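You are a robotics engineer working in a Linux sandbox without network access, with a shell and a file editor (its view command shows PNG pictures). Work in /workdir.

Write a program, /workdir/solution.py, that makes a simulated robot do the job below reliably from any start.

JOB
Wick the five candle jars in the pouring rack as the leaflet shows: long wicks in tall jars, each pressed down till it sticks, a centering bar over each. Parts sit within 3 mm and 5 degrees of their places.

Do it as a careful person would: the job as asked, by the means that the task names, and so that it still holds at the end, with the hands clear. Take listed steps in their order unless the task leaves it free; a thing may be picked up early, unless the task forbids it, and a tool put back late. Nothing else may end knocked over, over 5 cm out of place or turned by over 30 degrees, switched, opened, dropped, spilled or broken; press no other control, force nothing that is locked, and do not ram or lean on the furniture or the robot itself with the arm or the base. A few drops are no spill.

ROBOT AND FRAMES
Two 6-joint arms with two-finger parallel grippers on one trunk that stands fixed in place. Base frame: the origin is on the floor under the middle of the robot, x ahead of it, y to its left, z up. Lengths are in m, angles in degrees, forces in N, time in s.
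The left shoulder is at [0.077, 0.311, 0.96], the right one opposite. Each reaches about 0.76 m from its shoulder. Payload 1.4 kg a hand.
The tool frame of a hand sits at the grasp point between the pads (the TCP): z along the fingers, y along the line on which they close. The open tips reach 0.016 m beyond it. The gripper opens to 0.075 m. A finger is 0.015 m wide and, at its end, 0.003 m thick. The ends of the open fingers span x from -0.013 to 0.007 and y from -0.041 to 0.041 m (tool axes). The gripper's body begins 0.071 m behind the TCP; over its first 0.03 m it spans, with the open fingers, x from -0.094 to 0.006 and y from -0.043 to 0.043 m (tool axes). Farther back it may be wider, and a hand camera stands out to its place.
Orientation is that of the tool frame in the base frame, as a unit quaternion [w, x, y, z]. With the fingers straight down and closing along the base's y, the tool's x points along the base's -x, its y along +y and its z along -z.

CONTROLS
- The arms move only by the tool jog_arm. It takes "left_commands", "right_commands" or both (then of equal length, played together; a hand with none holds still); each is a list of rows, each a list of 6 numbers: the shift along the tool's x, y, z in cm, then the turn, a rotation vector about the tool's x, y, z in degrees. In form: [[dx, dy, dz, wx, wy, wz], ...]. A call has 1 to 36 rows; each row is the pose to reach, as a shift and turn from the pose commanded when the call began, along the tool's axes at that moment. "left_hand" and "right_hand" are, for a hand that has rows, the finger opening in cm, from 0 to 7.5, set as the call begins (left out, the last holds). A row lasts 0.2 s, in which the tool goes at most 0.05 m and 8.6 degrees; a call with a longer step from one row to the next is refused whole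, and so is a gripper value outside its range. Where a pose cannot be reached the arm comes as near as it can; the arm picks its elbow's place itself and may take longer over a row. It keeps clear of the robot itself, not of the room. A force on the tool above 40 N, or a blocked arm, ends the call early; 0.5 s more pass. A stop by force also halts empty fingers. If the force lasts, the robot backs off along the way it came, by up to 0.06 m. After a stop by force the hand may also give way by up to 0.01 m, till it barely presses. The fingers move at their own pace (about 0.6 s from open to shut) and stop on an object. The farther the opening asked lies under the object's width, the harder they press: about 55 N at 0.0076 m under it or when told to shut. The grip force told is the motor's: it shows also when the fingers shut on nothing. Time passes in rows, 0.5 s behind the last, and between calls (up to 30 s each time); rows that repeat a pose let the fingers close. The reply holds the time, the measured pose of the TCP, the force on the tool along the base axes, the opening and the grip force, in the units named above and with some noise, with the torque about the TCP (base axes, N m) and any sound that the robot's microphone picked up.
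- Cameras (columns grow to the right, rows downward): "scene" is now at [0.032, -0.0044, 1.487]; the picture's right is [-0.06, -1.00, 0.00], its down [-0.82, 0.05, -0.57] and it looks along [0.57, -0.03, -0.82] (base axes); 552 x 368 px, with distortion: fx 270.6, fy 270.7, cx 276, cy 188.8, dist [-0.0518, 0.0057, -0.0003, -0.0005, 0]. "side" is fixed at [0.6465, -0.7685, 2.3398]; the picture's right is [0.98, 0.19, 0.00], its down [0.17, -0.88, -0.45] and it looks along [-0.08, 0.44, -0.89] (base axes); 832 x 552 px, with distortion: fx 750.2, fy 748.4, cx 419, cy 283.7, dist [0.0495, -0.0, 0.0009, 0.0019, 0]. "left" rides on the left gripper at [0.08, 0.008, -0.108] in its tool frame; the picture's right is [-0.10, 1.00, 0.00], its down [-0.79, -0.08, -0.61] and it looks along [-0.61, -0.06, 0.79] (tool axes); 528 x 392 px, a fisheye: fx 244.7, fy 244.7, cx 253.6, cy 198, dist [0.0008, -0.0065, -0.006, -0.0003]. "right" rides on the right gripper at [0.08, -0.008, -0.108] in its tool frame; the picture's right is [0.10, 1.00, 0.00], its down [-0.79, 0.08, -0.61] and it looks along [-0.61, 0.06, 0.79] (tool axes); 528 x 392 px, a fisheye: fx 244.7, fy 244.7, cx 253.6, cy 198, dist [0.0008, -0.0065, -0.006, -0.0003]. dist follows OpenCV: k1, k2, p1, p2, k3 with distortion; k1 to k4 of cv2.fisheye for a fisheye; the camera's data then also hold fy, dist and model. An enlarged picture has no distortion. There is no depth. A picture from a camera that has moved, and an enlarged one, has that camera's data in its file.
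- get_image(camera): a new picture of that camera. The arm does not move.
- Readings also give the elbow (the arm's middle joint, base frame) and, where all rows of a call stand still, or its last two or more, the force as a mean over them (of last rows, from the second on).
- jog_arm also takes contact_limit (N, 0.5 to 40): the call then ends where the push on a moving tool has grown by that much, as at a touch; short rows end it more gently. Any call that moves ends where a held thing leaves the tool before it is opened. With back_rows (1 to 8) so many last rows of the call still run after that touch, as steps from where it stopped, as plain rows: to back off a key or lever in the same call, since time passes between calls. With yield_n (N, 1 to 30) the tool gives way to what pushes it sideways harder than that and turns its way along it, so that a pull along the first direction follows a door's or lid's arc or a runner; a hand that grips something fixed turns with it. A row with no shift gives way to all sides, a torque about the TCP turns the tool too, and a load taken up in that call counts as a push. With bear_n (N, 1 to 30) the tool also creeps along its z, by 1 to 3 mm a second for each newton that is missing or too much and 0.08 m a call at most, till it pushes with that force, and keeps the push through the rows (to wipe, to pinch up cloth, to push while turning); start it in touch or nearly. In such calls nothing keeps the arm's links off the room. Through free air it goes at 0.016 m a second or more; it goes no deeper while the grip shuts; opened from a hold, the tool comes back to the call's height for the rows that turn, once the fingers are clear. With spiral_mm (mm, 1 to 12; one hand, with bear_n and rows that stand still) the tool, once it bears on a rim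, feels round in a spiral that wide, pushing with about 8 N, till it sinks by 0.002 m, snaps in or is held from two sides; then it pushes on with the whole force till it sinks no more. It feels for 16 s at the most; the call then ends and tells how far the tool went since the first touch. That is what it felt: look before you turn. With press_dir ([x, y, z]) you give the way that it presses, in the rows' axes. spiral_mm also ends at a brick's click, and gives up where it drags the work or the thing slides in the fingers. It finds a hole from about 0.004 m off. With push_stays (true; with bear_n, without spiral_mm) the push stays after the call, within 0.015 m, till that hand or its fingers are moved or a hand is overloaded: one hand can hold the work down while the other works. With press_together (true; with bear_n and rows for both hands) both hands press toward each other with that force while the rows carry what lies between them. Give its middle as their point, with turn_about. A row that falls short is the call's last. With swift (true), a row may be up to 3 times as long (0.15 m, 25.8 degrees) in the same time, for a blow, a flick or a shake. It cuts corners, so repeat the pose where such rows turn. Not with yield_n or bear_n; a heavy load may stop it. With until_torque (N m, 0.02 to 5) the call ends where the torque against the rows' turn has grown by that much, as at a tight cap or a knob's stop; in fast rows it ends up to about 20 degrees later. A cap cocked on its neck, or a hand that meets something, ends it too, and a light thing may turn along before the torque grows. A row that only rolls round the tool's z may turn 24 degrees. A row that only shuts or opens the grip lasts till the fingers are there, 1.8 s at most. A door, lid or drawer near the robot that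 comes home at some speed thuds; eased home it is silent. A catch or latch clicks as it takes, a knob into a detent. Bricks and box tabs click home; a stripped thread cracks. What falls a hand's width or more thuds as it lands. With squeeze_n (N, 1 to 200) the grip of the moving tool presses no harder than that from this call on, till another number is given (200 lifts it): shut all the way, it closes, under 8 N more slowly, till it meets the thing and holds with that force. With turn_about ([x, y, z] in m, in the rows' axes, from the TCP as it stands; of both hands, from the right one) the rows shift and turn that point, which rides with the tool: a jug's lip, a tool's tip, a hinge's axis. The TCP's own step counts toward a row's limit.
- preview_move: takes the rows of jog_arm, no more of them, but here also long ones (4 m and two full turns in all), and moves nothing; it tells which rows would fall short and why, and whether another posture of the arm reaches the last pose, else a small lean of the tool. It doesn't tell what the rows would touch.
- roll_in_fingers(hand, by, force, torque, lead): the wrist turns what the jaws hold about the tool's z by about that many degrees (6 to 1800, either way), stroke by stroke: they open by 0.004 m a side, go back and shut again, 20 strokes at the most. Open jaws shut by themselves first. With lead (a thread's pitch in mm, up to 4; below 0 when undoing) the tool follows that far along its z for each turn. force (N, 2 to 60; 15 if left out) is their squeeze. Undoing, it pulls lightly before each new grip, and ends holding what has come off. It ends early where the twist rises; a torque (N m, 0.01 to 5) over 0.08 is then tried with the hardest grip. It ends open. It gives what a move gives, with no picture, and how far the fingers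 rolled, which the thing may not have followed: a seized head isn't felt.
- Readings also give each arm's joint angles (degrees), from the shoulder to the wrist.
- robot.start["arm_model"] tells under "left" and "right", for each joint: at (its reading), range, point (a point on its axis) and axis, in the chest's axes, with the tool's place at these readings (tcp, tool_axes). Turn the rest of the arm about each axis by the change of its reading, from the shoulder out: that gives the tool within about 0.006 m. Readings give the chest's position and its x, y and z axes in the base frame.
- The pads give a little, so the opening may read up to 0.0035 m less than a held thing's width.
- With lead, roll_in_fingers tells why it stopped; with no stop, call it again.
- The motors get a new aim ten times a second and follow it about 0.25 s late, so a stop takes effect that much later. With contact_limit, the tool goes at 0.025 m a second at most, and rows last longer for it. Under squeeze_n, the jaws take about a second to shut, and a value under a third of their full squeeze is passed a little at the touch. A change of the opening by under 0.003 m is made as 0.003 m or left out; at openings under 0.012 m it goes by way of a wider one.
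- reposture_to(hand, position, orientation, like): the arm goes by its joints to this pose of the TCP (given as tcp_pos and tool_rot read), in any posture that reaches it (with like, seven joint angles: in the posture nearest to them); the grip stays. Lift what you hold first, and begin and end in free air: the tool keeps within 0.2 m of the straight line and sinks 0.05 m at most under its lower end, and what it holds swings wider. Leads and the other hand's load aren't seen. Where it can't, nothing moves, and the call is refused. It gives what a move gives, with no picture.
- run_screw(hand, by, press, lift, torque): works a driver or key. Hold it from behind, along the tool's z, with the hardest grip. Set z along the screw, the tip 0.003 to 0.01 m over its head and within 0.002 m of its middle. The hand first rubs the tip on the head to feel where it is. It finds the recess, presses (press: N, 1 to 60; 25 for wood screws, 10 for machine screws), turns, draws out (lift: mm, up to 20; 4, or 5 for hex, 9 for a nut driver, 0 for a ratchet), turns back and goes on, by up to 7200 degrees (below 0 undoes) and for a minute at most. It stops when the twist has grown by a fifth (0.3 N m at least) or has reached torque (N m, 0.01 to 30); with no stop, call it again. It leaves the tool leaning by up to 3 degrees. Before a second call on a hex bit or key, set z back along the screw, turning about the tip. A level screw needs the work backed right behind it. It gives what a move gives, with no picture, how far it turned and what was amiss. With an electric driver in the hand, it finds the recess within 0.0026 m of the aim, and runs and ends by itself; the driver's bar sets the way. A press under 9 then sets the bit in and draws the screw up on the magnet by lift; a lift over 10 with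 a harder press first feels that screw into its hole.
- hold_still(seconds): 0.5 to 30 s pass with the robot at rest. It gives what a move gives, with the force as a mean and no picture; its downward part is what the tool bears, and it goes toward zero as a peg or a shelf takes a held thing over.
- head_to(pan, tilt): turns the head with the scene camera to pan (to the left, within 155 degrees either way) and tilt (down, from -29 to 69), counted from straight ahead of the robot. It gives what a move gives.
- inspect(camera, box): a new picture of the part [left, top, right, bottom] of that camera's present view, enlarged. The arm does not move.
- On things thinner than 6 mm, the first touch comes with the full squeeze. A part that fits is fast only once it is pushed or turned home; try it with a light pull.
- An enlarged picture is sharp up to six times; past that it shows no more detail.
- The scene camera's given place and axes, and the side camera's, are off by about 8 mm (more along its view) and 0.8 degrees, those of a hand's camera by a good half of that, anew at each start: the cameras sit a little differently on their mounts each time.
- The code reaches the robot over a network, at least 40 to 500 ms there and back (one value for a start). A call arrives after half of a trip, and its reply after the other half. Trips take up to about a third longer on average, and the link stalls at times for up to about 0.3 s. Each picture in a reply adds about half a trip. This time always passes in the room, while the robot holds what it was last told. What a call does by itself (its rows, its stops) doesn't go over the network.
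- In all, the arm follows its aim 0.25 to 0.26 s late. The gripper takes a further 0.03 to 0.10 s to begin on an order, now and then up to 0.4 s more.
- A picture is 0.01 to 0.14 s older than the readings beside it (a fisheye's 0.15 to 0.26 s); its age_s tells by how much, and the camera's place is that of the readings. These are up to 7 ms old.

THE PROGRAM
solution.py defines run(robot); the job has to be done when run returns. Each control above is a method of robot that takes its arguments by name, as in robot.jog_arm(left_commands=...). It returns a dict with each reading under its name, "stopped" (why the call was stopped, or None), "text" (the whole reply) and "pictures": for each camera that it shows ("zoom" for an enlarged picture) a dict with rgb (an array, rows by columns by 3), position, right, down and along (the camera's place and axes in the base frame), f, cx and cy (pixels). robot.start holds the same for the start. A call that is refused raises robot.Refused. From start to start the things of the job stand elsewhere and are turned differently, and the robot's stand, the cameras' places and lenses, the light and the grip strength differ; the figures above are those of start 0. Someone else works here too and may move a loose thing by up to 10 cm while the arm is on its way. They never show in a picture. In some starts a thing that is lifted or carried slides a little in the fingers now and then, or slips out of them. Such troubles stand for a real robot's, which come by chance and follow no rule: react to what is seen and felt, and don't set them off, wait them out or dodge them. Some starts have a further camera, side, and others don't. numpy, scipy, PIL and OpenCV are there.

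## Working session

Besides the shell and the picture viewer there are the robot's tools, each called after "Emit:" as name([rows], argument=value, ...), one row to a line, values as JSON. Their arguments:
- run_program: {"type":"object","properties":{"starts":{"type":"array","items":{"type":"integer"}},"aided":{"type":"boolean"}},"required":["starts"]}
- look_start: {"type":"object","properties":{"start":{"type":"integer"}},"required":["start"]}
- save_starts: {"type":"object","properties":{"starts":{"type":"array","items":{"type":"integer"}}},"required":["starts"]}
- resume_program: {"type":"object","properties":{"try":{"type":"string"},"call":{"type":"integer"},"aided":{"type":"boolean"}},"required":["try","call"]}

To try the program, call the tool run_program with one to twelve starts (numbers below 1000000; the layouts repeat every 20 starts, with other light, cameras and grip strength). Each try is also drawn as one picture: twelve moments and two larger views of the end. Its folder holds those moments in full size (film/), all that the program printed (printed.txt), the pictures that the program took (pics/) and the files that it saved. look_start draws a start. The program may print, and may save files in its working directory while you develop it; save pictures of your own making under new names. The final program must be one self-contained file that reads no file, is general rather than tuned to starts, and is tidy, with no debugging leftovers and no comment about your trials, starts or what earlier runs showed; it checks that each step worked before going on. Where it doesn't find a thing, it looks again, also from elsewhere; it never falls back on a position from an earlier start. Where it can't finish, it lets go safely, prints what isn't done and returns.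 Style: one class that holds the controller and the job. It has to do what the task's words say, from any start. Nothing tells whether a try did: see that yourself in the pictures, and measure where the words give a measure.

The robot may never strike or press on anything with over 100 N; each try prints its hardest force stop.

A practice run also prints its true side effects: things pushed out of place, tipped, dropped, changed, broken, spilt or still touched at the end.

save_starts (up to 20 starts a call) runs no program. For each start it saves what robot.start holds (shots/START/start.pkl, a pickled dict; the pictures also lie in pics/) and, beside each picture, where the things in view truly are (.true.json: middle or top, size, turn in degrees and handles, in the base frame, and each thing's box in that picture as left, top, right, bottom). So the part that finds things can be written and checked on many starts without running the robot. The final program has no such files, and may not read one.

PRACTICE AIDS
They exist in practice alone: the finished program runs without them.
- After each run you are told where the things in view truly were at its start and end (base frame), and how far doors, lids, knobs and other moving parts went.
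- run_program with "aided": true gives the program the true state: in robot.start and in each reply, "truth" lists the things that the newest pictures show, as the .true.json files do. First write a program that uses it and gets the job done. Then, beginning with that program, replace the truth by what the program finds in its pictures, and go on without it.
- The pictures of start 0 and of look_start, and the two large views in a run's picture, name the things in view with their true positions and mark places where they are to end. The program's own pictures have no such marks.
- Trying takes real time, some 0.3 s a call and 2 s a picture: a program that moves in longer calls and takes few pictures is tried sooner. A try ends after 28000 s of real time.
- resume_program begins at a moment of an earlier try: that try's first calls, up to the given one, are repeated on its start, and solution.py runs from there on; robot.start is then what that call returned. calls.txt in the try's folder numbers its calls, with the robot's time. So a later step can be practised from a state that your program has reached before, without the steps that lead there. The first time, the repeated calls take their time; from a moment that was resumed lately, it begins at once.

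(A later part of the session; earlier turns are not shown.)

```bash
cd /workdir && cat src/f_find.py
```

```text
    # ------------------------------------------------------------ finding

    def look_over(self, hand, middle, half, distances):
        """A picture of a patch of the bench, from a side from which it wasn't seen before."""
        arm = self.arms[hand]
        patch = middle + np.array(list(itertools.product(*[np.linspace(-h, h, 5) for h in half], (0, 0.07))))
        tools = self.vantages(hand, middle + UP * 0.02, distances, (0, 10, 20, 30), height=0.15)
        if not len(tools):
            return None
        cameras, tips = tools @ arm.mount, project(arm.lens, arm.mount, np.zeros(3))
        pixels = np.array([project(arm.lens, camera, patch) for camera in cameras])
        shown = (np.abs(pixels - [arm.lens["cx"], arm.lens["cy"]]) < LENS_FIELD).all(2) & (pixels[..., 1] < tips[1])
        shown &= ~hidden_by_stand(cameras[:, None, :3, 3], patch)
        sights = middle - cameras[:, :3, 3]
        distance, sights, novelty = np.linalg.norm(sights, axis=1), unit(sights), 0.7
        for spot, sight in self.looked_at:
            if np.linalg.norm(spot - middle) < 0.06:
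                novelty = np.minimum(novelty, np.linalg.norm(sights - sight, axis=1))
        joints = self.joints_for(hand, np.r_[tools, self.where(hand)[None]])[0]
        scores = (4 * shown.mean(1) + 3 * novelty - 2 * distance - np.abs(np.arccos(-sights[:, 2]) - 28 * DEG)
                  - 0.1 * np.abs(joints[:-1] - joints[-1]).max(1))
        best = self.travel_to_best(hand, tools, scores)
        if best is None:
            return None
        self.looked_at.append((middle, sights[best]))
        self.set_opening(hand, 0.075)
        return self.look(hand, patch)

    def hands_for(self, point):
        """Both hands, the nearer one first."""
        return HANDS if point[1] > 0 else HANDS[::-1]

    def scan(self, view, camera, part, pose, shifts, shrink):
        """How well a part's outline and colour fit as it is shifted over the bench, and its share in view."""
        seen = self.seen_edges(view, camera, part, pose, None)
        if len(seen.points) < 15:
            return np.zeros(len(shifts)), 0
        every, swatch = 1 + len(seen.points) // (60 if part.grips else 150), swatch_of(part, pose)
        points, count = np.vstack([swatch, seen.points[::every]]), len(swatch)
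        moves = self.pixel_slopes(view, camera, pose, points)[:, :, :2].astype(np.float32)
        pixels = project(view.picture, camera, points)[:, None].astype(np.float32) + shifts @ moves.swapaxes(1, 2)
        colour = 0.3 + 0.7 * (off_colour(view, part, pose, pixels[:count]) == 0).mean(0)
        return colour * outline_scores(view, pixels[count:], seen.normals[::every], shrink), seen.share

    def likely_poses(self, view, part, poses, shifts, shrink, count, allowed=lambda spots: 1):
        """The best-fitting of the given poses, each shifted over the bench; none close to a better one."""
        camera, found, chosen = self.camera(view.hand)[0], [], []
        for pose in poses:
            scores, share = self.scan(view, camera, part, pose, shifts, shrink)
            middles = carry(pose, UP * part.height / 2) + np.pad(shifts, ((0, 0), (0, 1)))
            scores *= min(1, share + 0.3) * allowed(middles)
            for _ in range(3):
                best = scores.argmax()
                found.append((scores[best], middles[best], shifted(pose, [*shifts[best], 0])))
                scores[np.abs(shifts - shifts[best]).max(1) < 0.02] = 0
        for score, middle, pose in sorted(found, key=lambda option: -option[0]):
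            if score > 0.12 and all(np.linalg.norm(middle - other) > 0.015 for other, _ in chosen):
                chosen.append((middle, pose))
                if len(chosen) == count:
                    break
        return [pose for _, pose in chosen]

    def spot_rack(self, hand, middle):
        """Look for the rack round a point of the bench and enter it. Tells whether it was found."""
        view = self.look_over(hand, middle, (0.16, 0.32), (0.42, 0.46, 0.5))
        if view is None:
            return False
        rack, camera = self.rack or new_part("rack"), self.camera(hand)[0]
        poses = [level_frame(middle + [*shift, height], yaw * DEG) for shift in square_grid(0.12, 0.12)
                 for height in (-0.02, 0, 0.02) for yaw in range(0, 180, 3)]
        spread = np.diag(np.repeat([0.012, 2.5 * DEG], 3) ** 2)

        def best_fit(guesses):
            fits = [self.match(view, camera, rack, pose, spread, self.screens(but=rack)) for pose in guesses]
            return max(filter(None, fits), key=lambda fit: fit.quality * min(1, fit.share + 0.3), default=None)

        shrink = int(np.clip(view.picture["f"] / 60, 2, 4))
        fit = best_fit(self.likely_poses(view, rack, poses, square_grid(0.06, 0.005), shrink, 5))
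        if fit is not None:     # the rings all look alike: try it shifted by whole rings as well
            fit = best_fit(fit.pose @ frame(ring_seat(index)) for index in range(5))
        if fit is not None:
            view = self.look(hand, carry(fit.pose, rack.skin))
            fit = best_fit(fit.pose @ frame(UP * height) for height in (-0.01, 0, 0.01))
        if fit is None or fit.quality < FAIR_FIT - 0.03 * sum(map(bool, self.stations)):
            return False
        if self.rack is not None and fit.pose[:3, 0] @ self.where(rack)[:3, 0] < 0:
            fit.pose = fit.pose @ level_frame((0, 0, 0), np.pi)
        self.add_part(rack, level_frame([*fit.pose[:2, 3], BOARD], yaw_of(fit.pose)),
                      [0.05, 0.05, 0.2 * MM, 0.1 * DEG, 0.1 * DEG, 0.2])
        self.absorb(hand, rack, fit)
        self.rack = rack
        return True

    def find_rack(self):
        """Look for the rack where it was last, or else straight ahead, and to both sides of that."""
        middle = np.array([0.52, 0, BOARD]) if self.rack is None else self.where(self.rack)[:3, 3]
        tries = itertools.product((0, -0.1, 0.1), HANDS[::-1])
        if not any(self.spot_rack(hand, middle + [-0.4 * abs(aside), aside, 0]) for aside, hand in tries):
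            raise RuntimeError("the rack was not found")

    def study_rack(self, hand, count):
        """Look at the rack from widely differing postures, to learn the arm's errors."""
        arm, visited, missed = self.arms[hand], [], 0
        for number in range(count):
            seats = sorted(carry(self.where(self.rack), [ring_seat(index) for index in range(5)]),
                           key=lambda seat: np.linalg.norm(seat - arm.points[0]))
            tools = self.vantages(hand, seats[1 + number % 2], (0.3, 0.36), (-10, 5, 20, 35), height=0.17)
            joints = self.joints_for(hand, tools)[0] * [2, 1, 1, 1.5, 2, 0.6]
            if visited:
                scores = np.min([np.linalg.norm(joints - old, axis=1) for old in visited], axis=0)
            else:
                scores = -np.abs(joints[:, 4:]).sum(1) - tools[:, 2, 2]
            best = self.travel_to_best(hand, tools, scores)
            if best is not None:
                visited.append(joints[best])
                missed = 0 if self.observe(hand, [self.rack])[0] else missed + 1
                if missed > 1:
                    self.find_rack()

    def find_board(self):
        """Find the board under the rack, from its edges in the pictures of both hands."""
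        board, views = self.board or new_part("board"), []
        middle = np.array([*self.where(self.rack)[:2, 3], BOARD]) - [0.06, 0, 0]
        for hand, side in (("left", 1), ("right", -1)):
            view = self.look_over(hand, middle + [0, side * 0.24, 0], (0.22, 0.22), (0.42, 0.46, 0.5))
            if view is not None:
                views.append((view, self.camera(hand)[0]))
        shifts, best = square_grid(0.02, 0.002), (0.35, None)
        for shift, yaw in itertools.product(square_grid(0.12, 0.04), np.arange(-3, 3.1, 0.5) * DEG):
            pose = level_frame(middle + [*shift, 0], yaw)
            scores = sum(np.multiply(*self.scan(view, camera, board, pose, shifts, 2)) for view, camera in views)
            best = max(best, (np.max(scores), shifted(pose, [*shifts[np.argmax(scores)], 0])),
                       key=lambda option: option[0])
        if best[1] is None:
            return False
        self.add_part(board, best[1], [2 * MM, 2 * MM, 0.1 * MM, 0.05 * DEG, 0.05 * DEG, 0.5 * DEG])
        self.board = board
        return True

    def edge_gap(self, points):
        """How far points lie inside the board's edge (below 0: outside)."""
        return (BOARD_HALF - np.abs(carry(inverse(self.where(self.board)), points)[..., :2])).min(-1)

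    def claim_edges(self, view, parts):
        """Mark the edges of known parts in a view, so that they don't count for another part."""
        camera = self.camera(view.hand)[0]
        for part in parts:
            seen = self.seen_edges(view, camera, part, self.where(part), self.screens(but=part))
            along = seen.normals[:, ::-1] * [1, -1] * view.picture["f"] / 100
            ends = np.stack([seen.pixels - along, seen.pixels + along], axis=1)
            cv2.polylines(view.free, list(np.round(ends).astype(np.int32)), False, 0, 3)
        view.maps = {}

    def fit_guess(self, view, model, pose, propped):
        """Fit a part near a guessed pose. Unless `propped`, it lies flat or on the board's edge."""
        camera, middle = self.camera(view.hand)[0], carry(pose, UP * model.height / 2)
        gap, sight = self.edge_gap(middle), unit(middle - camera[:3, 3])
        askew, flat = 8 * DEG < tilt_of(pose) < 60 * DEG, abs(gap) > 0.04 and not propped
        if flat and askew:
            return None
        foot = TABLE if gap < -0.01 or (askew and gap < 0.04) else BOARD - 0.004 * (gap < 0.01)
        pose = shifted(pose, sight / sight[2] * (foot + 0.012 * propped - carry(pose, model.skin)[:, 2].min()))
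        spread = np.diag([2.5 * MM, 2.5 * MM, 1.2 * MM, 0.7 * DEG, 0.7 * DEG, 4 * DEG] if flat else
                         [4 * MM] * 3 + [6 * DEG] * 3) ** 2
        spread[:3, :3] += propped * np.outer(sight, sight) * 0.02 ** 2
        return self.match(view, camera, model, pose, spread, self.screens())

    def guesses(self, view, model, middle, effort):
        """Fits of a model in a view of the bench round `middle`.

        From an effort of 1 on it may have fallen over, from 2 on it may lie on other things.
        """
        thin = model.kind == "wick"
        margin = 0.04 * effort if thin else 0.1 + 0.06 * effort
        back = self.where(self.board)[0, 3] + BOARD_HALF[0] + 0.06 * (not thin) + 0.02 * effort
        front = STAND_FRONT + (0.035 if thin else 0.015)

        def allowed(spots):
            return (self.edge_gap(spots) > -margin) & (spots[:, 0] > front) & (spots[:, 0] < back)

        fits = []
        for roll, yaws in attitudes(model.kind, effort > 0):
            poses = [resting(model, turn(UP * yaw * DEG) @ turn([roll * DEG, 0, 0]), middle + [*shift, 0])
                     for yaw in yaws for shift in square_grid(0.11, 0.11)]
            shrink = {"jar": 3, "bar": 2, "wick": 2 if roll else 1}[model.kind]
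            shifts = square_grid(0.055, (1 + shrink) * 0.6 * MM)
            fits += [self.fit_guess(view, model, pose, effort > 1)
                     for pose in self.likely_poses(view, model, poses, shifts, shrink, 4 if roll else 7, allowed)]
        return list(filter(None, fits))

    def find_parts(self, view, models, middle, effort):
        """Enter the new parts that a view shows, each after a closer look."""
        hand, camera = view.hand, self.camera(view.hand)[0]
        self.claim_edges(view, self.parts)
        fits = sum((self.guesses(view, model, middle, effort) for model in models), [])
        for _ in range(12):
            fits = sorted((fit for fit in fits if merit(view, fit) > 0.42), key=lambda fit: -merit(view, fit))
            if not fits:
                break
            sights = unit(np.array([carry(fit.pose, fit.part.swatch).mean(0) for fit in fits]) - camera[:3, 3])
            same = np.linalg.norm(sights - sights[0], axis=1) < 3 * DEG
            rivals = [(fit, model) for fit in list(itertools.compress(fits, same))[:6]
                      for model in (self.models["wick"] if fit.part.kind == "wick" else [fit.part])]
            fits = list(itertools.compress(fits, ~same))
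            close = self.look(hand, np.vstack([carry(fit.pose, model.skin) for fit, model in rivals]))
            self.claim_edges(close, self.parts)
            rivals = [self.refine(close, self.camera(hand)[0], model, fit.pose, fit.expected, fit.spread, 7,
                                  self.screens()) for fit, model in rivals]
            best = max((fit for fit in rivals if fit and merit(close, fit) > 0.45),
                       key=lambda fit: evidence(close, fit), default=None)
            if best is not None and merit(close, best) > 0.52:
                self.claim_edges(view, [self.enter(hand, best, merit(close, best))])

    def enter(self, hand, fit, belief):
        """Enter a newly found part."""
        part = copy.copy(fit.part)
        part.sure = belief > SURE_FIT - 0.05 and tilt_of(fit.pose) < 30 * DEG
        if not part.sure:
            self.looked_at.append((fit.pose[:3, 3], unit(fit.pose[:3, 3] - fit.camera[:3, 3])))
        self.add_part(part, fit.pose, 2 * np.sqrt(np.diag(fit.spread)))
        self.absorb(hand, part, fit)
        self.rest_on_bench(part)
        if part.round:          # its spin is free: set it so that its y axis is level
            level = inverse(part.pose)[:2, 2]
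            part.pose = part.pose @ level_frame((0, 0, 0), np.arctan2(level[1], level[0]))
        return part

    def verify(self, part):
        """Look at a doubtful find from other sides. Forget it if it isn't there, or no hand gets near it."""
        middle, doubts, near = np.array([*self.where(part)[:2, 3], BOARD]), 0, False
        part.sure = True
        for hand in self.hands_for(middle) * 2:
            view = self.look_over(hand, middle, (0.06, 0.06), (0.3, 0.36))
            fit = view and self.fit_known(view, part, slack=np.repeat(NUDGE, 3))
            near = near or view is not None
            if fit and fit.share > 0.6:
                self.claim_edges(view, [other for other in self.parts if other is not part])
                if merit(view, fit) > FAIR_FIT and self.track(view, part):
                    self.rest_on_bench(part)
                    return
                doubts += 1 + (merit(view, fit) < 0.35)
                if doubts > 1:
                    break
        if doubts > 1 or not near:
            self.forget(part)

    def verify_finds(self):
        for part in self.loose_parts():
            if not part.sure:
                self.verify(part)

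    def forget(self, part):
        self.parts = [known for known in self.parts if known is not part]

    def lose(self, part):
        """Forget a part that is not where it was, and note where to look for it."""
        self.leads.append(np.array([*self.where(part)[:2, 3], BOARD]))
        self.forget(part)

    def loose_parts(self):
        return [part for part in self.parts if part.kind in KINDS and part.parent is None]

    def lacking(self):
        """The models of which fewer parts are known than the job takes."""
        short_of = self.wanted - Counter(part.name for part in self.parts)
        return [model for kind in KINDS for model in self.models[kind] if short_of[model.name]]

    def tiles(self):
        """The middles of patches that cover the board and its surroundings, right side first."""
        spots = [(-1, -3), (1, -3), (1, -1), (-1, -1), (-1, 1), (1, 1), (1, 3), (-1, 3)]
        return list(carry(self.where(self.board), [(0.115 * x, 0.11 * y, 0) for x, y in spots]))

    def search_patch(self, middle, models, effort):
        """Check on the known parts in a patch of the bench, and enter new ones."""
        views = (self.look_over(hand, middle, (0.15, 0.15), (0.36, 0.42)) for hand in self.hands_for(middle))
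        view = next(filter(None, views), None)
        if view is None:
            return
        self.track(view, self.rack, ())
        for part in self.loose_parts():
            inside = np.linalg.norm(self.where(part)[:3, 3] - middle) < 0.22
            found = self.track(view, part, ()) if inside else None
            if found is False and self.observe(view.hand, [part])[0] is False:
                self.lose(part)
            elif found and effort and part.kind == "wick" and any(model.kind == "wick" for model in models):
                self.check_length(view.hand, part)
        self.find_parts(view, models, middle, effort)

    def search(self):
        """Look for what is missing: round its last place first, then everywhere, from ever new sides."""
        self.verify_finds()
        for effort in (1, 1, 2):
            places = self.leads[-3:] + sorted(self.tiles(), key=lambda tile: min(
                (np.linalg.norm(tile - lead) for lead in self.leads), default=0))
            for middle in places:
                if self.lacking():
                    self.search_patch(middle, self.lacking(), effort)
                    self.verify_finds()
        for model in self.lacking():
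            print(f"a {model.name} was not found")
        self.wanted &= Counter(part.name for part in self.parts)
        self.leads = []

    def confirm(self, parts, times):
        """Look at some parts from new sides; tell for each whether it is there.

        It goes on till each has been found that many times, four looks at the most.
        """
        middle, votes = self.where(parts[-1])[:3, 3], np.zeros(len(parts))
        for hand in self.hands_for(middle) * 2:
            view = self.look_over(hand, middle, (0.045, 0.045), (0.3, 0.36))
            if view is not None:
                votes += [{True: 1, None: 0, False: -0.6}[self.track(view, part)] for part in parts]
            if votes.min() >= times:
                break
        return votes > 0

    def survey(self):
        """Find the rack, learn the arms' errors on it, and find the board and the parts."""
        for hand in HANDS:
            if not self.calibrate_camera(hand):
                self.park(hand)
                self.calibrate_camera(hand)
        self.park("left")
        self.find_rack()
        for hand in HANDS[::-1]:
            self.study_rack(hand, 6)
        if not any(self.find_board() for _ in range(3)):
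            raise RuntimeError("the board was not found")
        for middle in self.tiles():
            self.search_patch(middle, sum(self.models.values(), []), 0)
```

```bash
cd /workdir && cat src/g_plan.py src/i_job.py
```

```text
    # ------------------------------------------------------------ planning

    def rate_holds(self, hand, part, pose, tools, opening, rise, obstacles):
        """For each grip: the cost of holding the part with it at `pose`, and the tool's pose."""
        options = (pose @ symmetries(part))[None] @ tools[:, None]
        flat = options.reshape(-1, 4, 4)
        cost = np.full(len(flat), np.inf)
        index = np.nonzero(flat[:, 2, 2] < -np.cos(75 * DEG))[0]
        room = np.minimum(self.joints_for(hand, flat[index])[1],
                          self.joints_for(hand, shifted(flat[index], UP * rise))[1])
        index, room = index[room > 2 * DEG], room[room > 2 * DEG]
        corners = hand_corners(opening)
        above, around = self.room_gaps(carry(flat[index], corners), pose[0, 3])
        tips = corners[:, 2] > 0
        gap = np.minimum(above[:, ~tips].min(1), around.min(1))
        grace = 2 * MM * (part.parent in HANDS)     # a grip may have turned out a little unlike its plan
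        fine = (above[:, tips].min(1) > 1.2 * MM - grace) & (gap > 3 * MM - grace)
        index, room = index[fine], room[fine]
        gap = np.minimum(gap[fine], hand_gaps(flat[index], opening, obstacles, 0.016))
        arm, lean = self.arms[hand], np.arccos(-flat[index, 2, 2].clip(-1, 1))
        unseen = hidden_by_stand((flat[index] @ arm.mount)[:, :3, 3], pose[:3, 3] - [0.015, 0, 0])
        across = np.abs(np.arctan2(*(pose[:3, 3] - arm.points[0])[1::-1]))
        cost[index] = np.where(gap > 2.5 * MM - grace, 0, np.inf) + (
            2 * np.maximum(1 - room / (12 * DEG), 0) ** 2 + 5 * np.maximum(1 - gap / 0.016, 0) ** 3
            + (lean / (50 * DEG)) ** 2 + 2 * unseen + max(across / DEG - 60, 0) / 8)
        for side, tool in self.mishaps:
            change = np.abs(flat - tool)[:, :3]
            cost += 1.5 * (side == hand) * (change[..., :3].max((1, 2)) < 0.4) * (change[..., 3].max(1) < 0.03)
        cost = cost.reshape(options.shape[:2])
        best = cost.argmin(1)
        return cost.min(1), options[np.arange(len(best)), best]

    def holds(self, part, pose, rise, without=None):
        """For each hand and kind of grip, the costs and tool poses of `rate_holds`."""
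        obstacles = self.obstacles(but=[part, without])
        return {(hand, number): self.rate_holds(hand, part, pose, way.tools, way.width + OPEN_BY,
                                                rise, obstacles)
                for hand in HANDS for number, way in enumerate(part.grips)}

    @staticmethod
    def best_move(part, first, second):
        """The cheapest way to take a part with one of the first holds to one of the second."""
        (hand, number), total = min(((key, first[key][0] + second[key][0] + part.grips[key[1]].cost)
                                     for key in first), key=lambda option: option[1].min())
        best = total.argmin()
        return SimpleNamespace(part=part, cost=total[best], hand=hand, width=part.grips[number].width,
                               tool=first[hand, number][1][best], stop=None)

    def free_spots(self, part, count):
        """Places on the board with room to put a part down, the handiest first."""
        grid = np.array(list(itertools.product(np.linspace(-1, 1, 12), np.linspace(-1, 1, 30), [0])))
        spots = carry(self.where(self.board), grid * (np.r_[BOARD_HALF, 0] - 0.04))
        others = self.obstacles(but=[part, self.board])
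        room = cKDTree(others[:, :2]).query(spots[:, :2])[0] - np.abs(part.skin[:, :2]).max()
        reach = np.max([np.linalg.norm((spots - arm.points[0])[:, :2], axis=1)
                        for arm in self.arms.values()], axis=0)
        score = np.minimum(room, 0.045) - 0.25 * np.maximum(reach - 0.45, 0)
        chosen = []
        for spot in spots[np.argsort(-score)][room[np.argsort(-score)] > 0.012]:
            if len(chosen) < count and all(np.linalg.norm(spot - other) > 0.045 for other in chosen):
                chosen.append(spot)
        return chosen

    def laid_down(self, part, attitude):
        """Poses in which a part could be put down on the board, turned as `attitude`."""
        upright = attitude[2, 2] > 0.999
        yaws = [0] if upright and part.round else np.arange(0, 180 if upright else 360, 22.5) * DEG
        return [resting(part, turn(UP * yaw) @ attitude, spot) for spot in self.free_spots(part, 5) for yaw in yaws]

    def plan_stop(self, part, there=None):
        """The cheapest move of a part to a free place on the board, on its way to one of the holds `there`.

        It is put down upright if it can be. Else it is put down less far turned, at a place
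        from which it can be turned on; a bar may be let go a little early, to tip the rest of the way.
        """
        here, best = self.holds(part, self.where(part), PICK_RISE), None
        for roll in ROLLS[part.kind]:
            further = roll - tilt_of(self.where(part)) / DEG
            if further > 45 or (best is not None and np.isfinite(best.cost)):
                break
            onward = {}
            for short in (0, 15) if part.kind == "bar" and further < -45 else (0,):
                for stop in self.laid_down(part, turn([(roll + short) * DEG, 0, 0])):
                    halfway = self.holds(part, stop, PICK_RISE)
                    after = self.holds(part, settled(part, stop), PICK_RISE) if short else halfway
                    rest = STOP_COST + short / 15 + (self.best_move(part, after, there).cost if there else 0)
                    move = self.best_move(part, here, halfway)
                    move.cost, move.stop = move.cost + rest, stop
                    best = move if best is None or move.cost < best.cost else best
                    for key, (cost, _) in halfway.items():
                        onward[key] = (np.minimum(onward.get(key, [np.inf])[0], cost + rest), None)
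            there = onward
        return best

    def plan_move(self, kind, station):
        """The next move that brings a part to a station: straight there, or to the board first.

        If there is none, the move takes another part out of the way.
        """
        goal, rise = self.place_of(kind, station), self.way_in(kind, station) + 0.02
        parts, strays = self.spares(kind, station), self.strays(station)
        for stray in strays:
            if len(strays) == 1 and any(stray is part for part in parts):
                parts = strays
            elif np.isfinite((move := self.plan_stop(stray)).cost):
                return move
        ends = [self.holds(part, goal, rise) for part in parts]
        moves = [self.best_move(part, self.holds(part, self.where(part), PICK_RISE), there)
                 for part, there in zip(parts, ends)]
        reachable = any(np.isfinite(cost).any() for cost, _ in ends[0].values())
        for part, there in zip(parts, ends):
            if reachable and min(move.cost for move in moves) > STOP_COST + 1 + 2 * (len(moves) > len(parts)):
                moves.append(self.plan_stop(part, there))
        best = min(moves, key=lambda move: move.cost)
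        if np.isfinite(best.cost):
            return best
        for part in parts:
            for other in self.blockers(part, *((self.where(part), PICK_RISE) if reachable else (goal, rise))):
                if np.isfinite((move := self.plan_stop(other)).cost):
                    return move
        self.lose(parts[0])     # it may have been misjudged: find it anew
        raise RuntimeError(f"no hand can bring a {parts[0].name} to its place")

    def blockers(self, part, pose, rise):
        """The loose parts that cost most of the ways to hold a part at a pose, the worst first."""
        def ways(without):
            return sum(np.isfinite(cost).sum() for cost, _ in self.holds(part, pose, rise, without).values())

        now = ways(None)
        gains = [(ways(other) - now, other) for other in self.loose_parts()
                 if other is not part and np.linalg.norm((self.where(other) - pose)[:3, 3]) < 0.15]
        return [other for gain, other in sorted(gains, key=lambda option: -option[0]) if gain > 0.2 * now]

    def spares(self, kind, station):
        """The loose parts that would do for a station."""
        return [part for part in self.loose_parts() if part.name == name_of(kind, LEAFLET_ORDER[station])]

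    def strays(self, station):
        """The loose parts that lie in or on a station, the highest first."""
        middle = carry(self.where(self.rack), ring_seat(station))
        return sorted((part for part in self.loose_parts()
                       if np.linalg.norm((self.outline_of(part) - middle)[:, :2], axis=1).min() < RING_MOUTH),
                      key=lambda part: -self.outline_of(part)[:, 2].max())

    @staticmethod
    def seat(kind, station):
        """Where a part of this kind belongs, in the frame of the rack."""
        height = {"jar": 0, "wick": RECESS_FLOOR, "bar": JAR_HEIGHT[LEAFLET_ORDER[station]] - BAR_UNDERSIDE}
        return level_frame(ring_seat(station) + UP * (RACK_PLATE + height[kind]), np.pi / 2)

    @staticmethod
    def way_in(kind, station):
        """How far a part goes down from where it first meets its seat."""
        size = LEAFLET_ORDER[station]
        return {"jar": RING_TOP - RACK_PLATE, "wick": JAR_HEIGHT[size] - RECESS_FLOOR,
                "bar": WICK_HEIGHT[size] + RECESS_FLOOR - JAR_HEIGHT[size]}[kind]

    def place_of(self, kind, station, rise=0.0):
        """The world pose of a part that is `rise` above its seat, going by what carries it."""
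        pose, placed = shifted(self.where(self.rack) @ self.seat(kind, station), UP * rise), self.stations[station]
        if kind == "wick":
            pose[:2, 3] = self.where(placed["jar"])[:2, 3]
        if kind == "bar":
            wick = self.where(placed["wick"])
            along = min(pose[2, 3] + BAR_UNDERSIDE - wick[2, 3], placed["wick"].height)
            pose[:2, 3] = carry(wick, UP * along)[:2]
        return pose

    def seat_error(self, part, station):
        """How far a part is shifted, and turned, from its place at a station."""
        seat = self.where(self.rack) @ self.seat(part.kind, station)
        return extent(twist_between(seat @ nearest_spin(part, inverse(seat) @ self.where(part)), self.where(part)))

    def has_entered(self, part, station):
        """Whether a part is so near its place at a station that it needn't be lifted again."""
        return all(self.seat_error(part, station) < (6 * MM, 25 * DEG if part.kind == "bar" else 6 * DEG))

    # ------------------------------------------------------------ the job

    def fill(self, kind, station):
        """Bring a part to its place at a station, by way of the board where it needs another grip."""
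        for _ in range(6):
            if not self.spares(kind, station):
                return
            move = self.plan_move(kind, station)
            if self.pick(move):
                if move.stop is None:
                    self.insert(move.hand, station)
                    print(f"the {move.part.name} is in place at ring {station + 1}")
                    return
                self.lift(move.hand)
                self.put_down(move.hand, move.stop)
        raise RuntimeError(f"no {kind} got to ring {station + 1}")

    def empty_hand(self, hand):
        """Leave a held part in the seat that it has entered, or else put it on the board."""
        part = self.arms[hand].holding
        if not any(self.has_entered(part, station) for station in range(5)):
            self.lift(hand)
            for attitude in (np.eye(3), self.where(part)[:3, :3]):
                cost, pose = min(((self.tool_for(hand, pose, 0.02)[0], pose) for pose in self.laid_down(part, attitude)),
                                 key=lambda option: option[0])
                if np.isfinite(cost) and self.failures["put down"] < 4:
                    self.failures["put down"] += 1
                    self.put_down(hand, pose, blind=self.failures["put down"] > 2)
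                    self.failures["put down"] = 0
                    return
            pose = resting(part, self.where(part)[:3, :3], np.array([*self.where(part)[:2, 3], BOARD]))
            self.touch_down(self.new_task(hand, lambda rise: shifted(pose, UP * rise)))
        self.failures["put down"] = 0
        self.release(hand)

    def trace_fall(self):
        """See whether a part that slipped over its station has dropped into it; else it is lost."""
        part, self.fallen = self.fallen, None
        for station, placed in enumerate(self.stations):
            if len(placed) == KINDS.index(part.kind):
                seat, pose = self.place_of(part.kind, station), self.where(part)
                if np.linalg.norm((seat - pose)[:2, 3]) < 0.025:
                    self.add_part(part, seat @ level_frame((0, 0, 0), yaw_of(inverse(seat) @ pose)),
                                  [4 * MM, 4 * MM, 3 * MM, 7 * DEG, 7 * DEG, 7 * DEG])
                    if self.confirm([part], 2)[0]:
                        return
        self.lose(part)

    def check_station(self, station):
        """Look whether all at a station is still in its place; what isn't has to be done again."""
        placed = self.stations[station]
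        things = [self.rack, *placed.values()]
        found = self.confirm(things, 1)
        if not found[0]:
            self.find_rack()
        if not found[0] or not all(self.sits_well(part, station) for part in placed.values()):
            found = self.confirm(things, 2)
        fine = True
        for part, there in zip(things[1:], found[1:]):
            covered = part.kind != "bar" and "bar" in placed and found[-1]
            loose = part.kind == "wick" and station == self.doubted and self.sounds[-1:] == [POP]
            fine = fine and (there or covered) and not loose and self.sits_well(part, station)
            if not fine:
                print(f"the {part.name} at ring {station + 1} is out of place")
                self.attach(placed.pop(part.kind), None)
                part.play = NUDGE
                if not there:
                    self.lose(part)
        return fine

    def put_right(self):
        """After a mishap: empty the hands, and find out where everything is."""
        for hand in HANDS:
            if self.arms[hand].holding is not None:
                self.empty_hand(hand)
        if self.attempt is not None:
            hand, self.attempt = self.attempt[0], None
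            self.back_off(hand)
        if self.fallen is not None:
            self.trace_fall()
        if self.doubted is not None:
            self.check_station(self.doubted)
            self.doubted = None
        self.search()

    def next_step(self):
        """The kind and station of the next part to place, or None."""
        for (number, kind), station in itertools.product(enumerate(KINDS), STATION_ORDER):
            if (len(self.stations[station]) == number and self.failures[kind, station] < PATIENCE
                    and self.spares(kind, station)):
                return kind, station
        return None

    def work(self):
        """Take step after step, till all is in place and checked or nothing more can be done."""
        surveyed = False
        while self.failures[None] < 2 * PATIENCE:
            step = None
            try:
                if not surveyed:
                    self.survey()
                    surveyed = True
                self.put_right()
                step = self.next_step()
                if step is not None:
                    self.fill(*step)
                    self.attempt = None
                elif all([self.check_station(station) for station in range(5)]):
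                    return
                else:
                    self.failures[None] += 2
            except (RuntimeError, ValueError, self.robot.Refused) as error:
                self.note_failure(step, error, 1 if surveyed else 5)

    def note_failure(self, step, error, weight):
        print(error)
        self.failures[step] += weight
        if self.attempt is not None:
            self.mishaps.append(self.attempt)

    def finish(self):
        """Let go, clear the hands, and tell what isn't done."""
        for hand, _ in itertools.product(HANDS, range(4)):
            try:
                if self.arms[hand].holding is not None:
                    self.empty_hand(hand)
                self.park(hand)
            except (RuntimeError, ValueError, self.robot.Refused) as error:
                print(error)
        undone = [f"{kind} at ring {station + 1}" for kind in KINDS
                  for station, placed in enumerate(self.stations) if kind not in placed]
        print("Not done: " + ", ".join(undone) if undone else "All five jars are wicked and have their bars.")


def run(robot):
    wicker = CandleWicker(robot)
    wicker.work()
    wicker.finish()
```

```bash
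cd /workdir && cat src/h_handle.py dev/log.py
```

```text
    # ------------------------------------------------------------ handling

    def pick(self, move):
        """Grip a part as planned. Returns False if it is not quite as the plan took it to be."""
        hand, part, arm = move.hand, move.part, self.arms[move.hand]
        planned, name = self.where(part), part.name
        hold, up = inverse(planned) @ move.tool, way_out(move.tool)
        self.attempt, self.sounds = (hand, move.tool), []
        self.set_opening(hand, move.width + OPEN_BY)
        self.travel(hand, shifted(move.tool, up * PICK_RISE))
        for rise, within in ((PICK_RISE / 2, 1.5 * MM), (0, 1.2 * MM), (0, 0.8 * MM)):
            first = rise > 0
            view = self.check_length(hand, part) if first and part.kind == "wick" else self.look(hand, self.outline_of(part))
            found = self.track(view, part)
            if found is False:
                self.lose(part)
                raise RuntimeError(f"the {part.name} is not where it was")
            if found is None and first:
                raise RuntimeError(f"the {part.name} can't be seen from the {hand} hand")
            if part.name != name or any(extent(twist_between(planned, self.where(part))) > (8 * MM, 5 * DEG)):
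                self.back_off(hand)
                return False
            self.align(hand, shifted(self.where(part) @ hold, up * rise), within, 3 * MM if first else 1.5 * within)
        self.set_opening(hand, 0, squeeze_n=200 if part.kind == "wick" else 40)
        if not max(move.width - 4 * MM, 0.6 * MM) < arm.opening < move.width + 2 * MM:
            self.set_opening(hand, move.width + OPEN_BY)
            part.sure = False
            raise RuntimeError(f"the fingers missed the {part.name}")
        self.attach(part, hand)
        self.loosen(part, np.repeat([0.7 * MM, 1.5 * DEG], 3))
        arm.holding, arm.held_width = part, arm.opening
        return True

    def lift(self, hand):
        """Raise the held part clear of what stands close by, and see how it sits in the hand."""
        arm = self.arms[hand]
        skin, others = self.outline_of(arm.holding), self.obstacles()
        near = cKDTree(skin[:, :2]).query(others[:, :2])[0] < 0.02
        rise = max(0.025, others[near, 2].max(initial=0) - skin[:, 2].min() + 0.015)
        arm.trim[2] = 0
        self.steer(hand, self.within_reach(hand, shifted(self.where(hand)[None], UP * rise))[0], pace=0.008)
        self.observe(hand, [arm.holding])

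    def release(self, hand):
        """Take the load off the hand, open it and draw it away."""
        arm = self.arms[hand]
        part, tool = arm.holding, self.where(hand)
        self.attach(part, None)
        self.loosen(part, np.repeat([0.7 * MM, 1.0 * DEG], 3))
        arm.holding = None
        self.steer(hand, tool, push=0.4)
        self.set_opening(hand, arm.held_width + OPEN_BY + MM)
        self.back_off(hand)

    def tool_for(self, hand, pose, rise):
        """The best tool pose in which a hand can bring what it holds to `pose`, and its cost."""
        arm = self.arms[hand]
        cost, tools = self.rate_holds(hand, arm.holding, pose, inverse(arm.holding.pose)[None],
                                      arm.held_width + OPEN_BY, rise, self.obstacles())
        return cost[0], tools[0]

    def new_task(self, hand, seat, supports=()):
        """The task of lowering the held part onto `supports`; `seat` gives its pose at a height above them."""
        part = self.arms[hand].holding
        task = SimpleNamespace(hand=hand, part=part, seat=seat, supports=list(supports), eyes=[hand],
                               spin=nearest_spin(part, inverse(seat(0)) @ self.where(part)),
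                               lags=[(np.inf, 7 * MM)])
        task.rise = self.risen(task)
        return task

    def aim(self, task, rise):
        return task.seat(rise) @ task.spin @ inverse(task.part.pose)

    def risen(self, task):
        return self.where(task.part)[2, 3] - task.seat(0)[2, 3]

    def watch(self, task):
        """Look at the part and at what is to carry it, with each camera that sees them."""
        things = task.supports + [task.part]
        points = np.vstack([carry(task.seat(0), RING_ZONE) if thing is self.rack else self.outline_of(thing)
                            for thing in things])
        found = [self.observe(eye, things, points) for eye in task.eyes]
        for thing, results in zip(things, zip(*found)):
            if False in results and True not in results:
                if thing is task.part and thing.parent is None:
                    self.lose(thing)
                raise RuntimeError(f"the {thing.name} is not as it should be")

    def bring(self, task, rise):
        """Carry the held part to `rise` above its seat; again, if it has slid in the fingers."""
        hand = task.hand
        for _ in range(3):
            cost, tool = self.tool_for(hand, task.seat(0), rise)
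            if not np.isfinite(cost):
                break
            self.attempt = (hand, tool)
            task.spin, task.rise = inverse(task.seat(0)) @ tool @ task.part.pose, rise
            self.travel(hand, self.aim(task, rise))
            self.watch(task)
            if all(extent(twist_between(self.where(hand), self.aim(task, rise))) < (0.012, 5 * DEG)):
                return
        raise RuntimeError(f"the {task.part.name} can't be put down as it is held")

    def sink(self, task, target, step, within=None):
        """Lower the held part till it is `target` above its seat. Returns False if it is stopped before.

        The soft arm moves evenly only one way, so it is never raised here, only steered sideways
        to `within` of the seat's axis. It is stopped when it trails its command by more than it
        did higher up.
        """
        while (risen := self.risen(task)) > target + 0.7 * MM:
            usual = max(lag for height, lag in task.lags if height > risen + 3 * MM)
            if risen - task.rise > usual + 4.5 * MM:
                return False
            task.lags.append((risen, risen - task.rise))
            task.rise -= np.clip(risen - target, 1.5 * MM, step)
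            for _ in range(3):
                self.steer(task.hand, self.aim(task, task.rise), pace=0.005, rest=1)
                if within is None or self.risen(task) - task.rise > usual:
                    break
                miss = twist_between(self.where(task.part), task.seat(task.rise) @ task.spin)
                self.trim_by(task.hand, miss, [0.45, 0.45, 0, 0.3, 0.3, 0.3])
                if np.linalg.norm(miss[:2]) < within:
                    break
        return True

    def touch_down(self, task):
        """Lower the held part till it rests."""
        self.sink(task, -0.015, 0.004)

    def note_slide(self, task, give=0.0):
        """A part can't be below its seat: what it seems to be, beyond `give`, it has slid in the fingers."""
        part, slid = task.part, max(-self.risen(task) - give, 0)
        part.pose = shifted(part.pose, slid * UP @ self.where(part.parent)[:3, :3])
        self.loosen(part, [0, 0, min(slid, 2 * MM), 0, 0, 0])
        return slid

    def put_down(self, hand, pose, blind=False):
        """Put the held part on the board; `blind` if it isn't seen in the hand."""
        task = self.new_task(hand, lambda rise: shifted(pose, UP * rise))
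        task.eyes = [] if blind else [hand]
        self.bring(task, 0.02 + 0.015 * blind)
        self.sink(task, 0.008, 0.006, 2 * MM)
        self.touch_down(task)
        self.note_slide(task, MM)
        self.release(hand)
        if abs(tilt_of(pose) - tilt_of(settled(task.part, pose))) > 5 * DEG:
            self.add_part(task.part, settled(task.part, self.where(task.part)), np.repeat(NUDGE, 3))
        task.eyes = [hand]
        self.watch(task)
        self.rest_on_bench(task.part)

    def post_watch(self, task, height):
        """Have the free hand look from the side at the part as it comes `height` above its seat."""
        hand, middle = OTHER[task.hand], task.seat(height)[:3, 3]
        radius = JAR_RADIUS + 0.002 if task.part.kind == "jar" else 0.004
        points = np.vstack([circle_edge(radius, z, 8, middle=middle)[:, :3] for z in (0.002, 0.008, 0.014)])
        tools = self.vantages(hand, points.mean(0), (0.27, 0.33, 0.4), (20, 35, 50, 60))
        busy = [self.aim(task, rise) for rise in (0, max(height + 0.02, PICK_RISE))]
        if len(tools):
            tools = tools[self.gap_to_other_arm(hand, tools, busy) > 0.035]
        if len(tools):
            hidden, eyes = self.screens(), (tools @ self.arms[hand].mount)[:, :3, 3]
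            aside = unit(np.cross(UP, middle - self.camera(task.hand)[0][:3, 3]))
            scores = (np.abs(unit(middle - eyes) @ aside) - 1.5 * np.linalg.norm(middle - eyes, axis=1)
                      - 2 * np.array([hidden(eye, points).mean() for eye in eyes]))
            for tool in tools[np.argsort(-scores)[:8]]:
                legs, back = self.plan_path(hand, tool), self.way_home(hand, tool)
                if legs and back and self.gap_to_other_arm(hand, waypoints(legs + back, tool), busy).min() > 0.02:
                    self.run_legs(hand, legs)
                    self.set_opening(hand, 0.075)
                    task.eyes.insert(0, hand)
                    self.watch(task)
                    return

    def bear_down(self, task, forces, wobble=0.0):
        """Bear on the held part with each of the forces, then circle by `wobble`. Tells if the arm was stopped."""
        hand, arm = task.hand, self.arms[task.hand]
        rows, task.rise = [arm.command], 0
        for force in forces:
            command = nudged(self.command_for(hand, self.aim(task, 0), force), arm.trim)
            rows += between(rows[-1], command, 0.008, 2 * DEG)
        if wobble:
            rows += [shifted(command, shift) for shift in circle_edge(wobble, 0, 10)[:, :3]]
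        stopped = self.jog(hand, rows[1:] + [command] * 2)
        self.check_grip(hand)
        return bool(stopped)

    def press_home(self, task):
        """Press the held wick ever harder, till it snaps in, slides in the fingers or stalls the arm."""
        for force in PRESS_FORCES:
            if self.sounds[-1:] == [SNAP]:
                break
            if self.bear_down(task, [force]):
                force = 0
                break
            if self.note_slide(task, 2.5 * MM + GIVE * force) > 3 * MM:
                break
        self.bear_down(task, np.linspace(0.6 * force, 0.5, 3))
        self.note_slide(task, MM)

    def sticks(self, task, station):
        """Pull lightly at the held wick, and tell whether its jar comes along."""
        hand, jar, tool = task.hand, self.stations[station]["jar"], self.aim(task, 0)
        for pull in np.arange(1, 12, 0.5):
            self.steer(hand, tool, -pull, rest=1)
            if self.risen(task) > 4 * MM:
                break
        self.loosen(jar, [0.7 * MM, 0.7 * MM, 4 * MM, DEG, DEG, 0])
        self.watch(task)
        task.rise = self.risen(task)
        stuck = self.where(jar)[2, 3] - self.place_of("jar", station)[2, 3] > task.rise / 2
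        self.touch_down(task)
        self.loosen(jar, [0.7 * MM, 0.7 * MM, 10 * MM, DEG, DEG, 0])
        self.register(jar, station)
        return stuck

    def seat_part(self, task, station, mouth, effort):
        """One try at lowering the held part into its seat, whose mouth is that high. Tells if it is home."""
        kind = task.part.kind
        below, step, within = ENTRY[kind]
        task.lags = [(np.inf, (7 + 2 * effort) * MM)]
        if self.sink(task, mouth + 0.007, 0.01, 1.5 * MM):
            self.watch(task)
            if self.sink(task, mouth - below, step, within) and kind != "wick":
                self.sink(task, min(mouth - below, 0.007) if kind == "bar" else mouth, 0.005, 2 * MM)
                self.touch_down(task)
        if kind == "wick" and self.risen(task) < 6 * MM:
            self.press_home(task)
            return self.sounds[-1:] == [SNAP] or self.sticks(task, station)
        if kind != "wick" and 1.2 * MM < self.risen(task) < {"jar": 0.016, "bar": 0.008}[kind]:
            self.bear_down(task, [3 + 1.5 * effort], (2 + effort) * MM)
            self.bear_down(task, [2])
        return self.risen(task) < 2 * MM

    def insert(self, hand, station):
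        """Put the held part in its place at a station."""
        part, placed = self.arms[hand].holding, self.stations[station]
        kind, depth = part.kind, self.way_in(part.kind, station)
        mouth = JAR_FLOOR - RECESS_FLOOR if kind == "wick" else depth      # where the way gets narrow
        task = self.new_task(hand, lambda rise: self.place_of(kind, station, rise), placed.values() or [self.rack])
        if not self.has_entered(part, station):
            self.lift(hand)
            self.doubted = station
            self.bring(task, depth + 0.018)
        self.doubted = station
        self.post_watch(task, depth)
        for effort in range(4):
            if self.seat_part(task, station, mouth, effort):
                break
            if kind == "bar" and self.risen(task) < depth / 2:
                mouth = BAR_UNDERSIDE       # it is on the wick: only its feet can still catch
            task.rise = max(mouth, self.risen(task)) + 0.018
            self.steer(hand, self.aim(task, task.rise), pace=0.006)
        else:
            raise RuntimeError(f"the {part.name} doesn't go into its place")
        self.note_slide(task, MM)
        self.release(hand)
        self.loosen(self.rack, [0.3 * MM, 0.3 * MM, 0, 0, 0, 0.1 * DEG])
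        self.watch(task)
        if not self.sits_well(part, station):
            self.confirm([*task.supports, part], 2)
        if not self.sits_well(part, station) or self.sounds[-1:] == [POP]:
            raise RuntimeError(f"the {part.name} doesn't sit well")
        self.register(part, station)
        self.doubted = None

    def sits_well(self, part, station):
        return all(self.seat_error(part, station) < ((4 if part.kind == "wick" else 2.8) * MM, 4 * DEG))

    def register(self, part, station):
        """Note that a part is in its place, where it can hardly move any more."""
        placed = self.stations[station]
        support, seat = self.rack, self.seat(part.kind, station)
        if part.kind == "wick":
            support, seat = placed["jar"], frame(UP * RECESS_FLOOR)
        aside, tilt, part.play = {"jar": (0.35 * MM, 0.15 * DEG, (MM, 1.5 * DEG)),
                                  "wick": (0.35 * MM, 0.7 * DEG, (0.3 * MM, 0.7 * DEG)),
                                  "bar": (1.5 * MM, 0.7 * DEG, NUDGE)}[part.kind]
        self.attach(part, support)
        self.constrain(part, support, seat @ nearest_spin(part, inverse(seat) @ part.pose),
                       [aside, aside, 0.3 * MM, tilt, tilt, 10])
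        placed[part.kind] = part

# ---- dev logging
import pickle, time, builtins, traceback, os
np.set_printoptions(precision=2,suppress=True,linewidth=220)
_out=open('out.txt','w');_t0=time.time();_n=[0,0];os.makedirs('views',exist_ok=True);os.makedirs('ck',exist_ok=True);_cur=[None,[]]
DEV_FAILS,DEV_TIME=12,9000
def log(*a): builtins.print(*a,file=_out,flush=True)
def print(*a): log('PRINT',*a);builtins.print(*a)
def f1(v):return '('+' '.join(f'{x:.1f}' for x in v)+')'
def pstr(T): return f"{f1(T[:3,3]*1000)} t{tilt_of(T)/DEG:.1f} y{yaw_of(T)/DEG:.1f}"
def tstr(T):
    x=-T[:3,0];return f"{f1(T[:3,3]*1000)} head{np.arctan2(T[0,1]*-1,T[1,1])/DEG:.0f} lean{np.arcsin(T[2,0])/DEG:.0f} side{np.arcsin(T[2,1])/DEG:.0f}"
def _flush():
    v,fits=_cur
    if v is not None:
        p=dict(v.picture);p['rgb']=cv2.imencode('.jpg',p['rgb'],[1,96,cv2.IMWRITE_JPEG_SAMPLING_FACTOR,cv2.IMWRITE_JPEG_SAMPLING_FACTOR_444])[1]
        pickle.dump(dict(pic=p,hand=v.hand,fits=fits,snap=v.snap,note=getattr(v,'note',None)),open(f'views/{v.n:04d}.pkl','wb'))
    _cur[:]=[None,[]]
def slim(f):return SimpleNamespace(pose=f.pose,camera=f.camera,points=f.points.astype(np.float32),support=f.support.astype(np.float32),quality=f.quality)
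def wrap(name):
    def deco(f):
        old=getattr(CandleWicker,name);setattr(CandleWicker,name,lambda s,*a,**k:f(old,s,*a,**k))
    return deco
def snap(s):
    return dict(state=s.state.copy(),cov=s.covariance.astype(np.float32),parts=[(p.kind,p.size,p.pose,(p.parent if p.parent is None or isinstance(p.parent,str) else ([i for i,q in enumerate(s.parts) if q is p.parent]+[None])[0]),p.states,False,p.play) for p in s.parts],arms={h:(a.reading,a.opening) for h,a in s.arms.items()})
@wrap('new_view')
def _(old,s,hand,picture):
    _flush();v=old(s,hand,picture);_n[1]+=1;v.n=_n[1];v.snap=snap(s);_cur[0]=v;log(f"    view {v.n} {hand} f{picture['f']:.0f} grain {v.grain:.3f} call {s.robot.n}");return v
@wrap('track')
def _(old,s,view,part,*a,**k):
    T=s.where(part);rec=[];m=s.match
    def mm(*x):
        f=m(*x);rec.append(f);return f
    s.match=mm
    try:r=old(s,view,part,*a,**k)
    finally:del s.match
    d=twist_between(T,s.where(part))
    for f in rec:
        if f is not None and view is _cur[0]:_cur[1].append((part.kind,part.size,slim(f)))
    if r is not None or part.parent is not None or a or k:log(f"      {part.name}: {r}",' '.join('-' if f is None else f'q{f.quality:.2f}/s{f.strain:.0f}/v{f.share:.2f}' for f in rec),'d',f1(d[:3]*1000),f1(d[3:]/DEG),'now',pstr(s.where(part)))
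    return r
@wrap('jog')
def _(old,s,hand,commands,**k):
    r=old(s,hand,commands,**k);a=s.arms[hand];d=twist_between(commands[-1],a.reading);R=s.reply
    log(f"    jog {hand} n{len(commands)} {k or ''} t{R['clock']:.0f} at",f1(s.where(hand)[:3,3]*1000),'lag',f1(d[:3]*1000),f1(d[3:]/DEG),'F',f1(R[hand+'_contact_force']),'w',R[hand+'_width'],'STOPPED '+r if r else '')
    extra=[l for l in R['text'].split('\n') if l.strip() and not l.startswith(('clock','left','right','chest','head pan')) and 'stops so far' not in l]
    if extra:log('       TEXT',' | '.join(extra)[:400])
    return r
@wrap('steer')
def _(old,s,hand,tool,*a,**k):
    r=old(s,hand,tool,*a,**k);d=twist_between(tool,s.where(hand));log('      err',f1(d[:3]*1000),f1(d[3:]/DEG),'push',*a[:1],'trim',f1(s.arms[hand].trim[:3]*1000));return r
def _short(x):
    if isinstance(x,(str,int,bool,np.bool_)):return str(x)
    if isinstance(x,float):return f'{x:.4f}'
    if isinstance(x,np.ndarray) and x.shape==(4,4):return tstr(x) if x[2,2]<-.1 else pstr(x)
    if hasattr(x,'eyes'):return x.part.name+f' rise {x.rise*1000:.1f}'
    return getattr(x,'name','')
for _name in('travel','park','pick','release','put_down','insert','post_watch','study_rack','lift','bring','sink','bear_down','press_home','seat_part','sticks','check_station','lose','register','trace_fall','empty_hand','confirm','fill','spot_rack','find_board',"check_length","verify","forget",'calibrate_camera','back_off'):
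    def _mk(name):
        @wrap(name)
        def _(old,s,*a,**k):
            log(('' if name in('fill','check_station') else '  ')+name.upper(),*map(_short,a),f'[{time.time()-_t0:.0f}s t{s.reply["clock"]:.0f}]');r=old(s,*a,**k)
            if name in('sink','sticks','seat_part','press_home'):log('  ->',name,r,f'risen {s.risen(a[0])*1000:.1f}')
            elif name in('pick','check_station','confirm','calibrate_camera'):log('  ->',name,r)
            elif name=='spot_rack':log('  ->',name,r,r and pstr(s.where(s.rack)))
            elif name=='find_board':log('  ->',name,r,r and pstr(s.where(s.board)))
            return r
    _mk(_name)
@wrap('note_slide')
def _(old,s,task,*a):
    r=old(s,task,*a)
    if r>0:log(f'    slid {r*1000:.1f}')
    return r
@wrap('plan_move')
def _(old,s,*a):
    t=time.time();m=old(s,*a);log(f'  PLAN {m.hand} {m.part.name} at',pstr(s.where(m.part)),f'cost {m.cost:.1f} width {m.width*1000:.0f} tool',tstr(m.tool),'stop '+pstr(m.stop) if m.stop is not None else '',f'{time.time()-t:.0f}s');return m
@wrap('sits_well')
def _(old,s,part,station):
    r=old(s,part,station);log('  SITS',part.name,station,r,s.seat_error(part,station)/[MM,DEG]);return r
@wrap('note_failure')
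def _(old,s,step,error,*a):
    log('FAILURE',step,repr(error),' < '.join(f'{f.name}:{f.lineno}' for f in traceback.extract_tb(error.__traceback__)[::-1] if f.name not in('_','<lambda>')));return old(s,step,error,*a)
def arms_report(s):
    for h in HANDS:x=s.state[s.arms[h].states];log(h,x[:10]/DEG,x[10:13]/MM,x[13:16]/DEG,x[TIP]/MM,x[MOUNT]*np.repeat([1000,57.3],3))
class Proxy:
    def __init__(s,r):s._r=r;s.start=r.start;s.Refused=r.Refused;s.n=0;s.spent=Counter()
    def __getattr__(s,k):
        f=getattr(s._r,k)
        def g(*a,**kw):
            s.n+=1;t=time.time();r=f(*a,**kw);s.spent[k]+=time.time()-t
            if r.get('truth') and r.get('pictures'):
                s.truth=r['truth'];pickle.dump((s.n,r['truth']),open('truth.pkl','ab'))
            return r
        return g
def checkpoint(s,tag,**extra):
    r=s.robot;s.robot=None;rep=s.reply;s.reply={k:v for k,v in rep.items() if k not in('pictures','truth')}
    pickle.dump((s.__dict__,extra,r.n),open(f'ck/{tag}.pkl','wb'));s.robot=r;s.reply=rep;log('CHECKPOINT',tag,'call',r.n)
def restore(robot,path):
    d,extra,n=pickle.load(open(path,'rb'));s=CandleWicker(robot);s.__dict__.update(d);s.robot=Proxy(robot);s.robot.n=n;return s,extra
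@wrap('put_right')
def _(old,s):
    checkpoint(s,str(s.robot.n))
    if sum(s.failures.values())>DEV_FAILS or time.time()-_t0>DEV_TIME:raise KeyError('dev cap')
    return old(s)
@wrap('survey')
def _(old,s):
    if getattr(s,'resumed',False):return
    old(s);arms_report(s)
    for p in s.parts:log(p.name,pstr(s.where(p)),getattr(p,"sure",""))
    checkpoint(s,'survey')
@wrap('search_patch')
def _(old,s,middle,models,effort):
    log('  SEARCH_PATCH',f1(middle*1000),[m.name for m in models],effort,f'[{time.time()-_t0:.0f}s]');return old(s,middle,models,effort)
@wrap('look_over')
def _(old,s,hand,middle,*a):
    v=old(s,hand,middle,*a);log('  look_over',hand,f1(middle*1000),'none' if v is None else '')
    if v is not None:v.note=middle
    return v
@wrap('enter')
def _(old,s,hand,fit,belief):
    p=old(s,hand,fit,belief);log('    ENTER',p.name,f'{belief:.2f}',pstr(s.where(p)));_cur[1].append((p.kind,p.size,slim(fit)));return p
@wrap('absorb')
def _(old,s,hand,item,fit):
    if isinstance(item,str):log('    fingers',f'q{fit.quality:.2f}');_cur[1].append(('fingers',None,slim(fit)))
    return old(s,hand,item,fit)
def go(s):
    try:s.work()
    except Exception: log('CRASH',traceback.format_exc());builtins.print(traceback.format_exc())
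    try:s.finish()
    except Exception: log('CRASH',traceback.format_exc());builtins.print(traceback.format_exc())
    _flush();arms_report(s);log('END',dict(s.failures),f'[{time.time()-_t0:.0f}s t{s.reply["clock"]:.0f} calls {s.robot.n}]',{k:round(v) for k,v in s.robot.spent.items()},'cpu',round(time.process_time()))
def run(robot):
    pickle.dump(robot.start,open('start.pkl','wb'));go(CandleWicker(Proxy(robot)))
```

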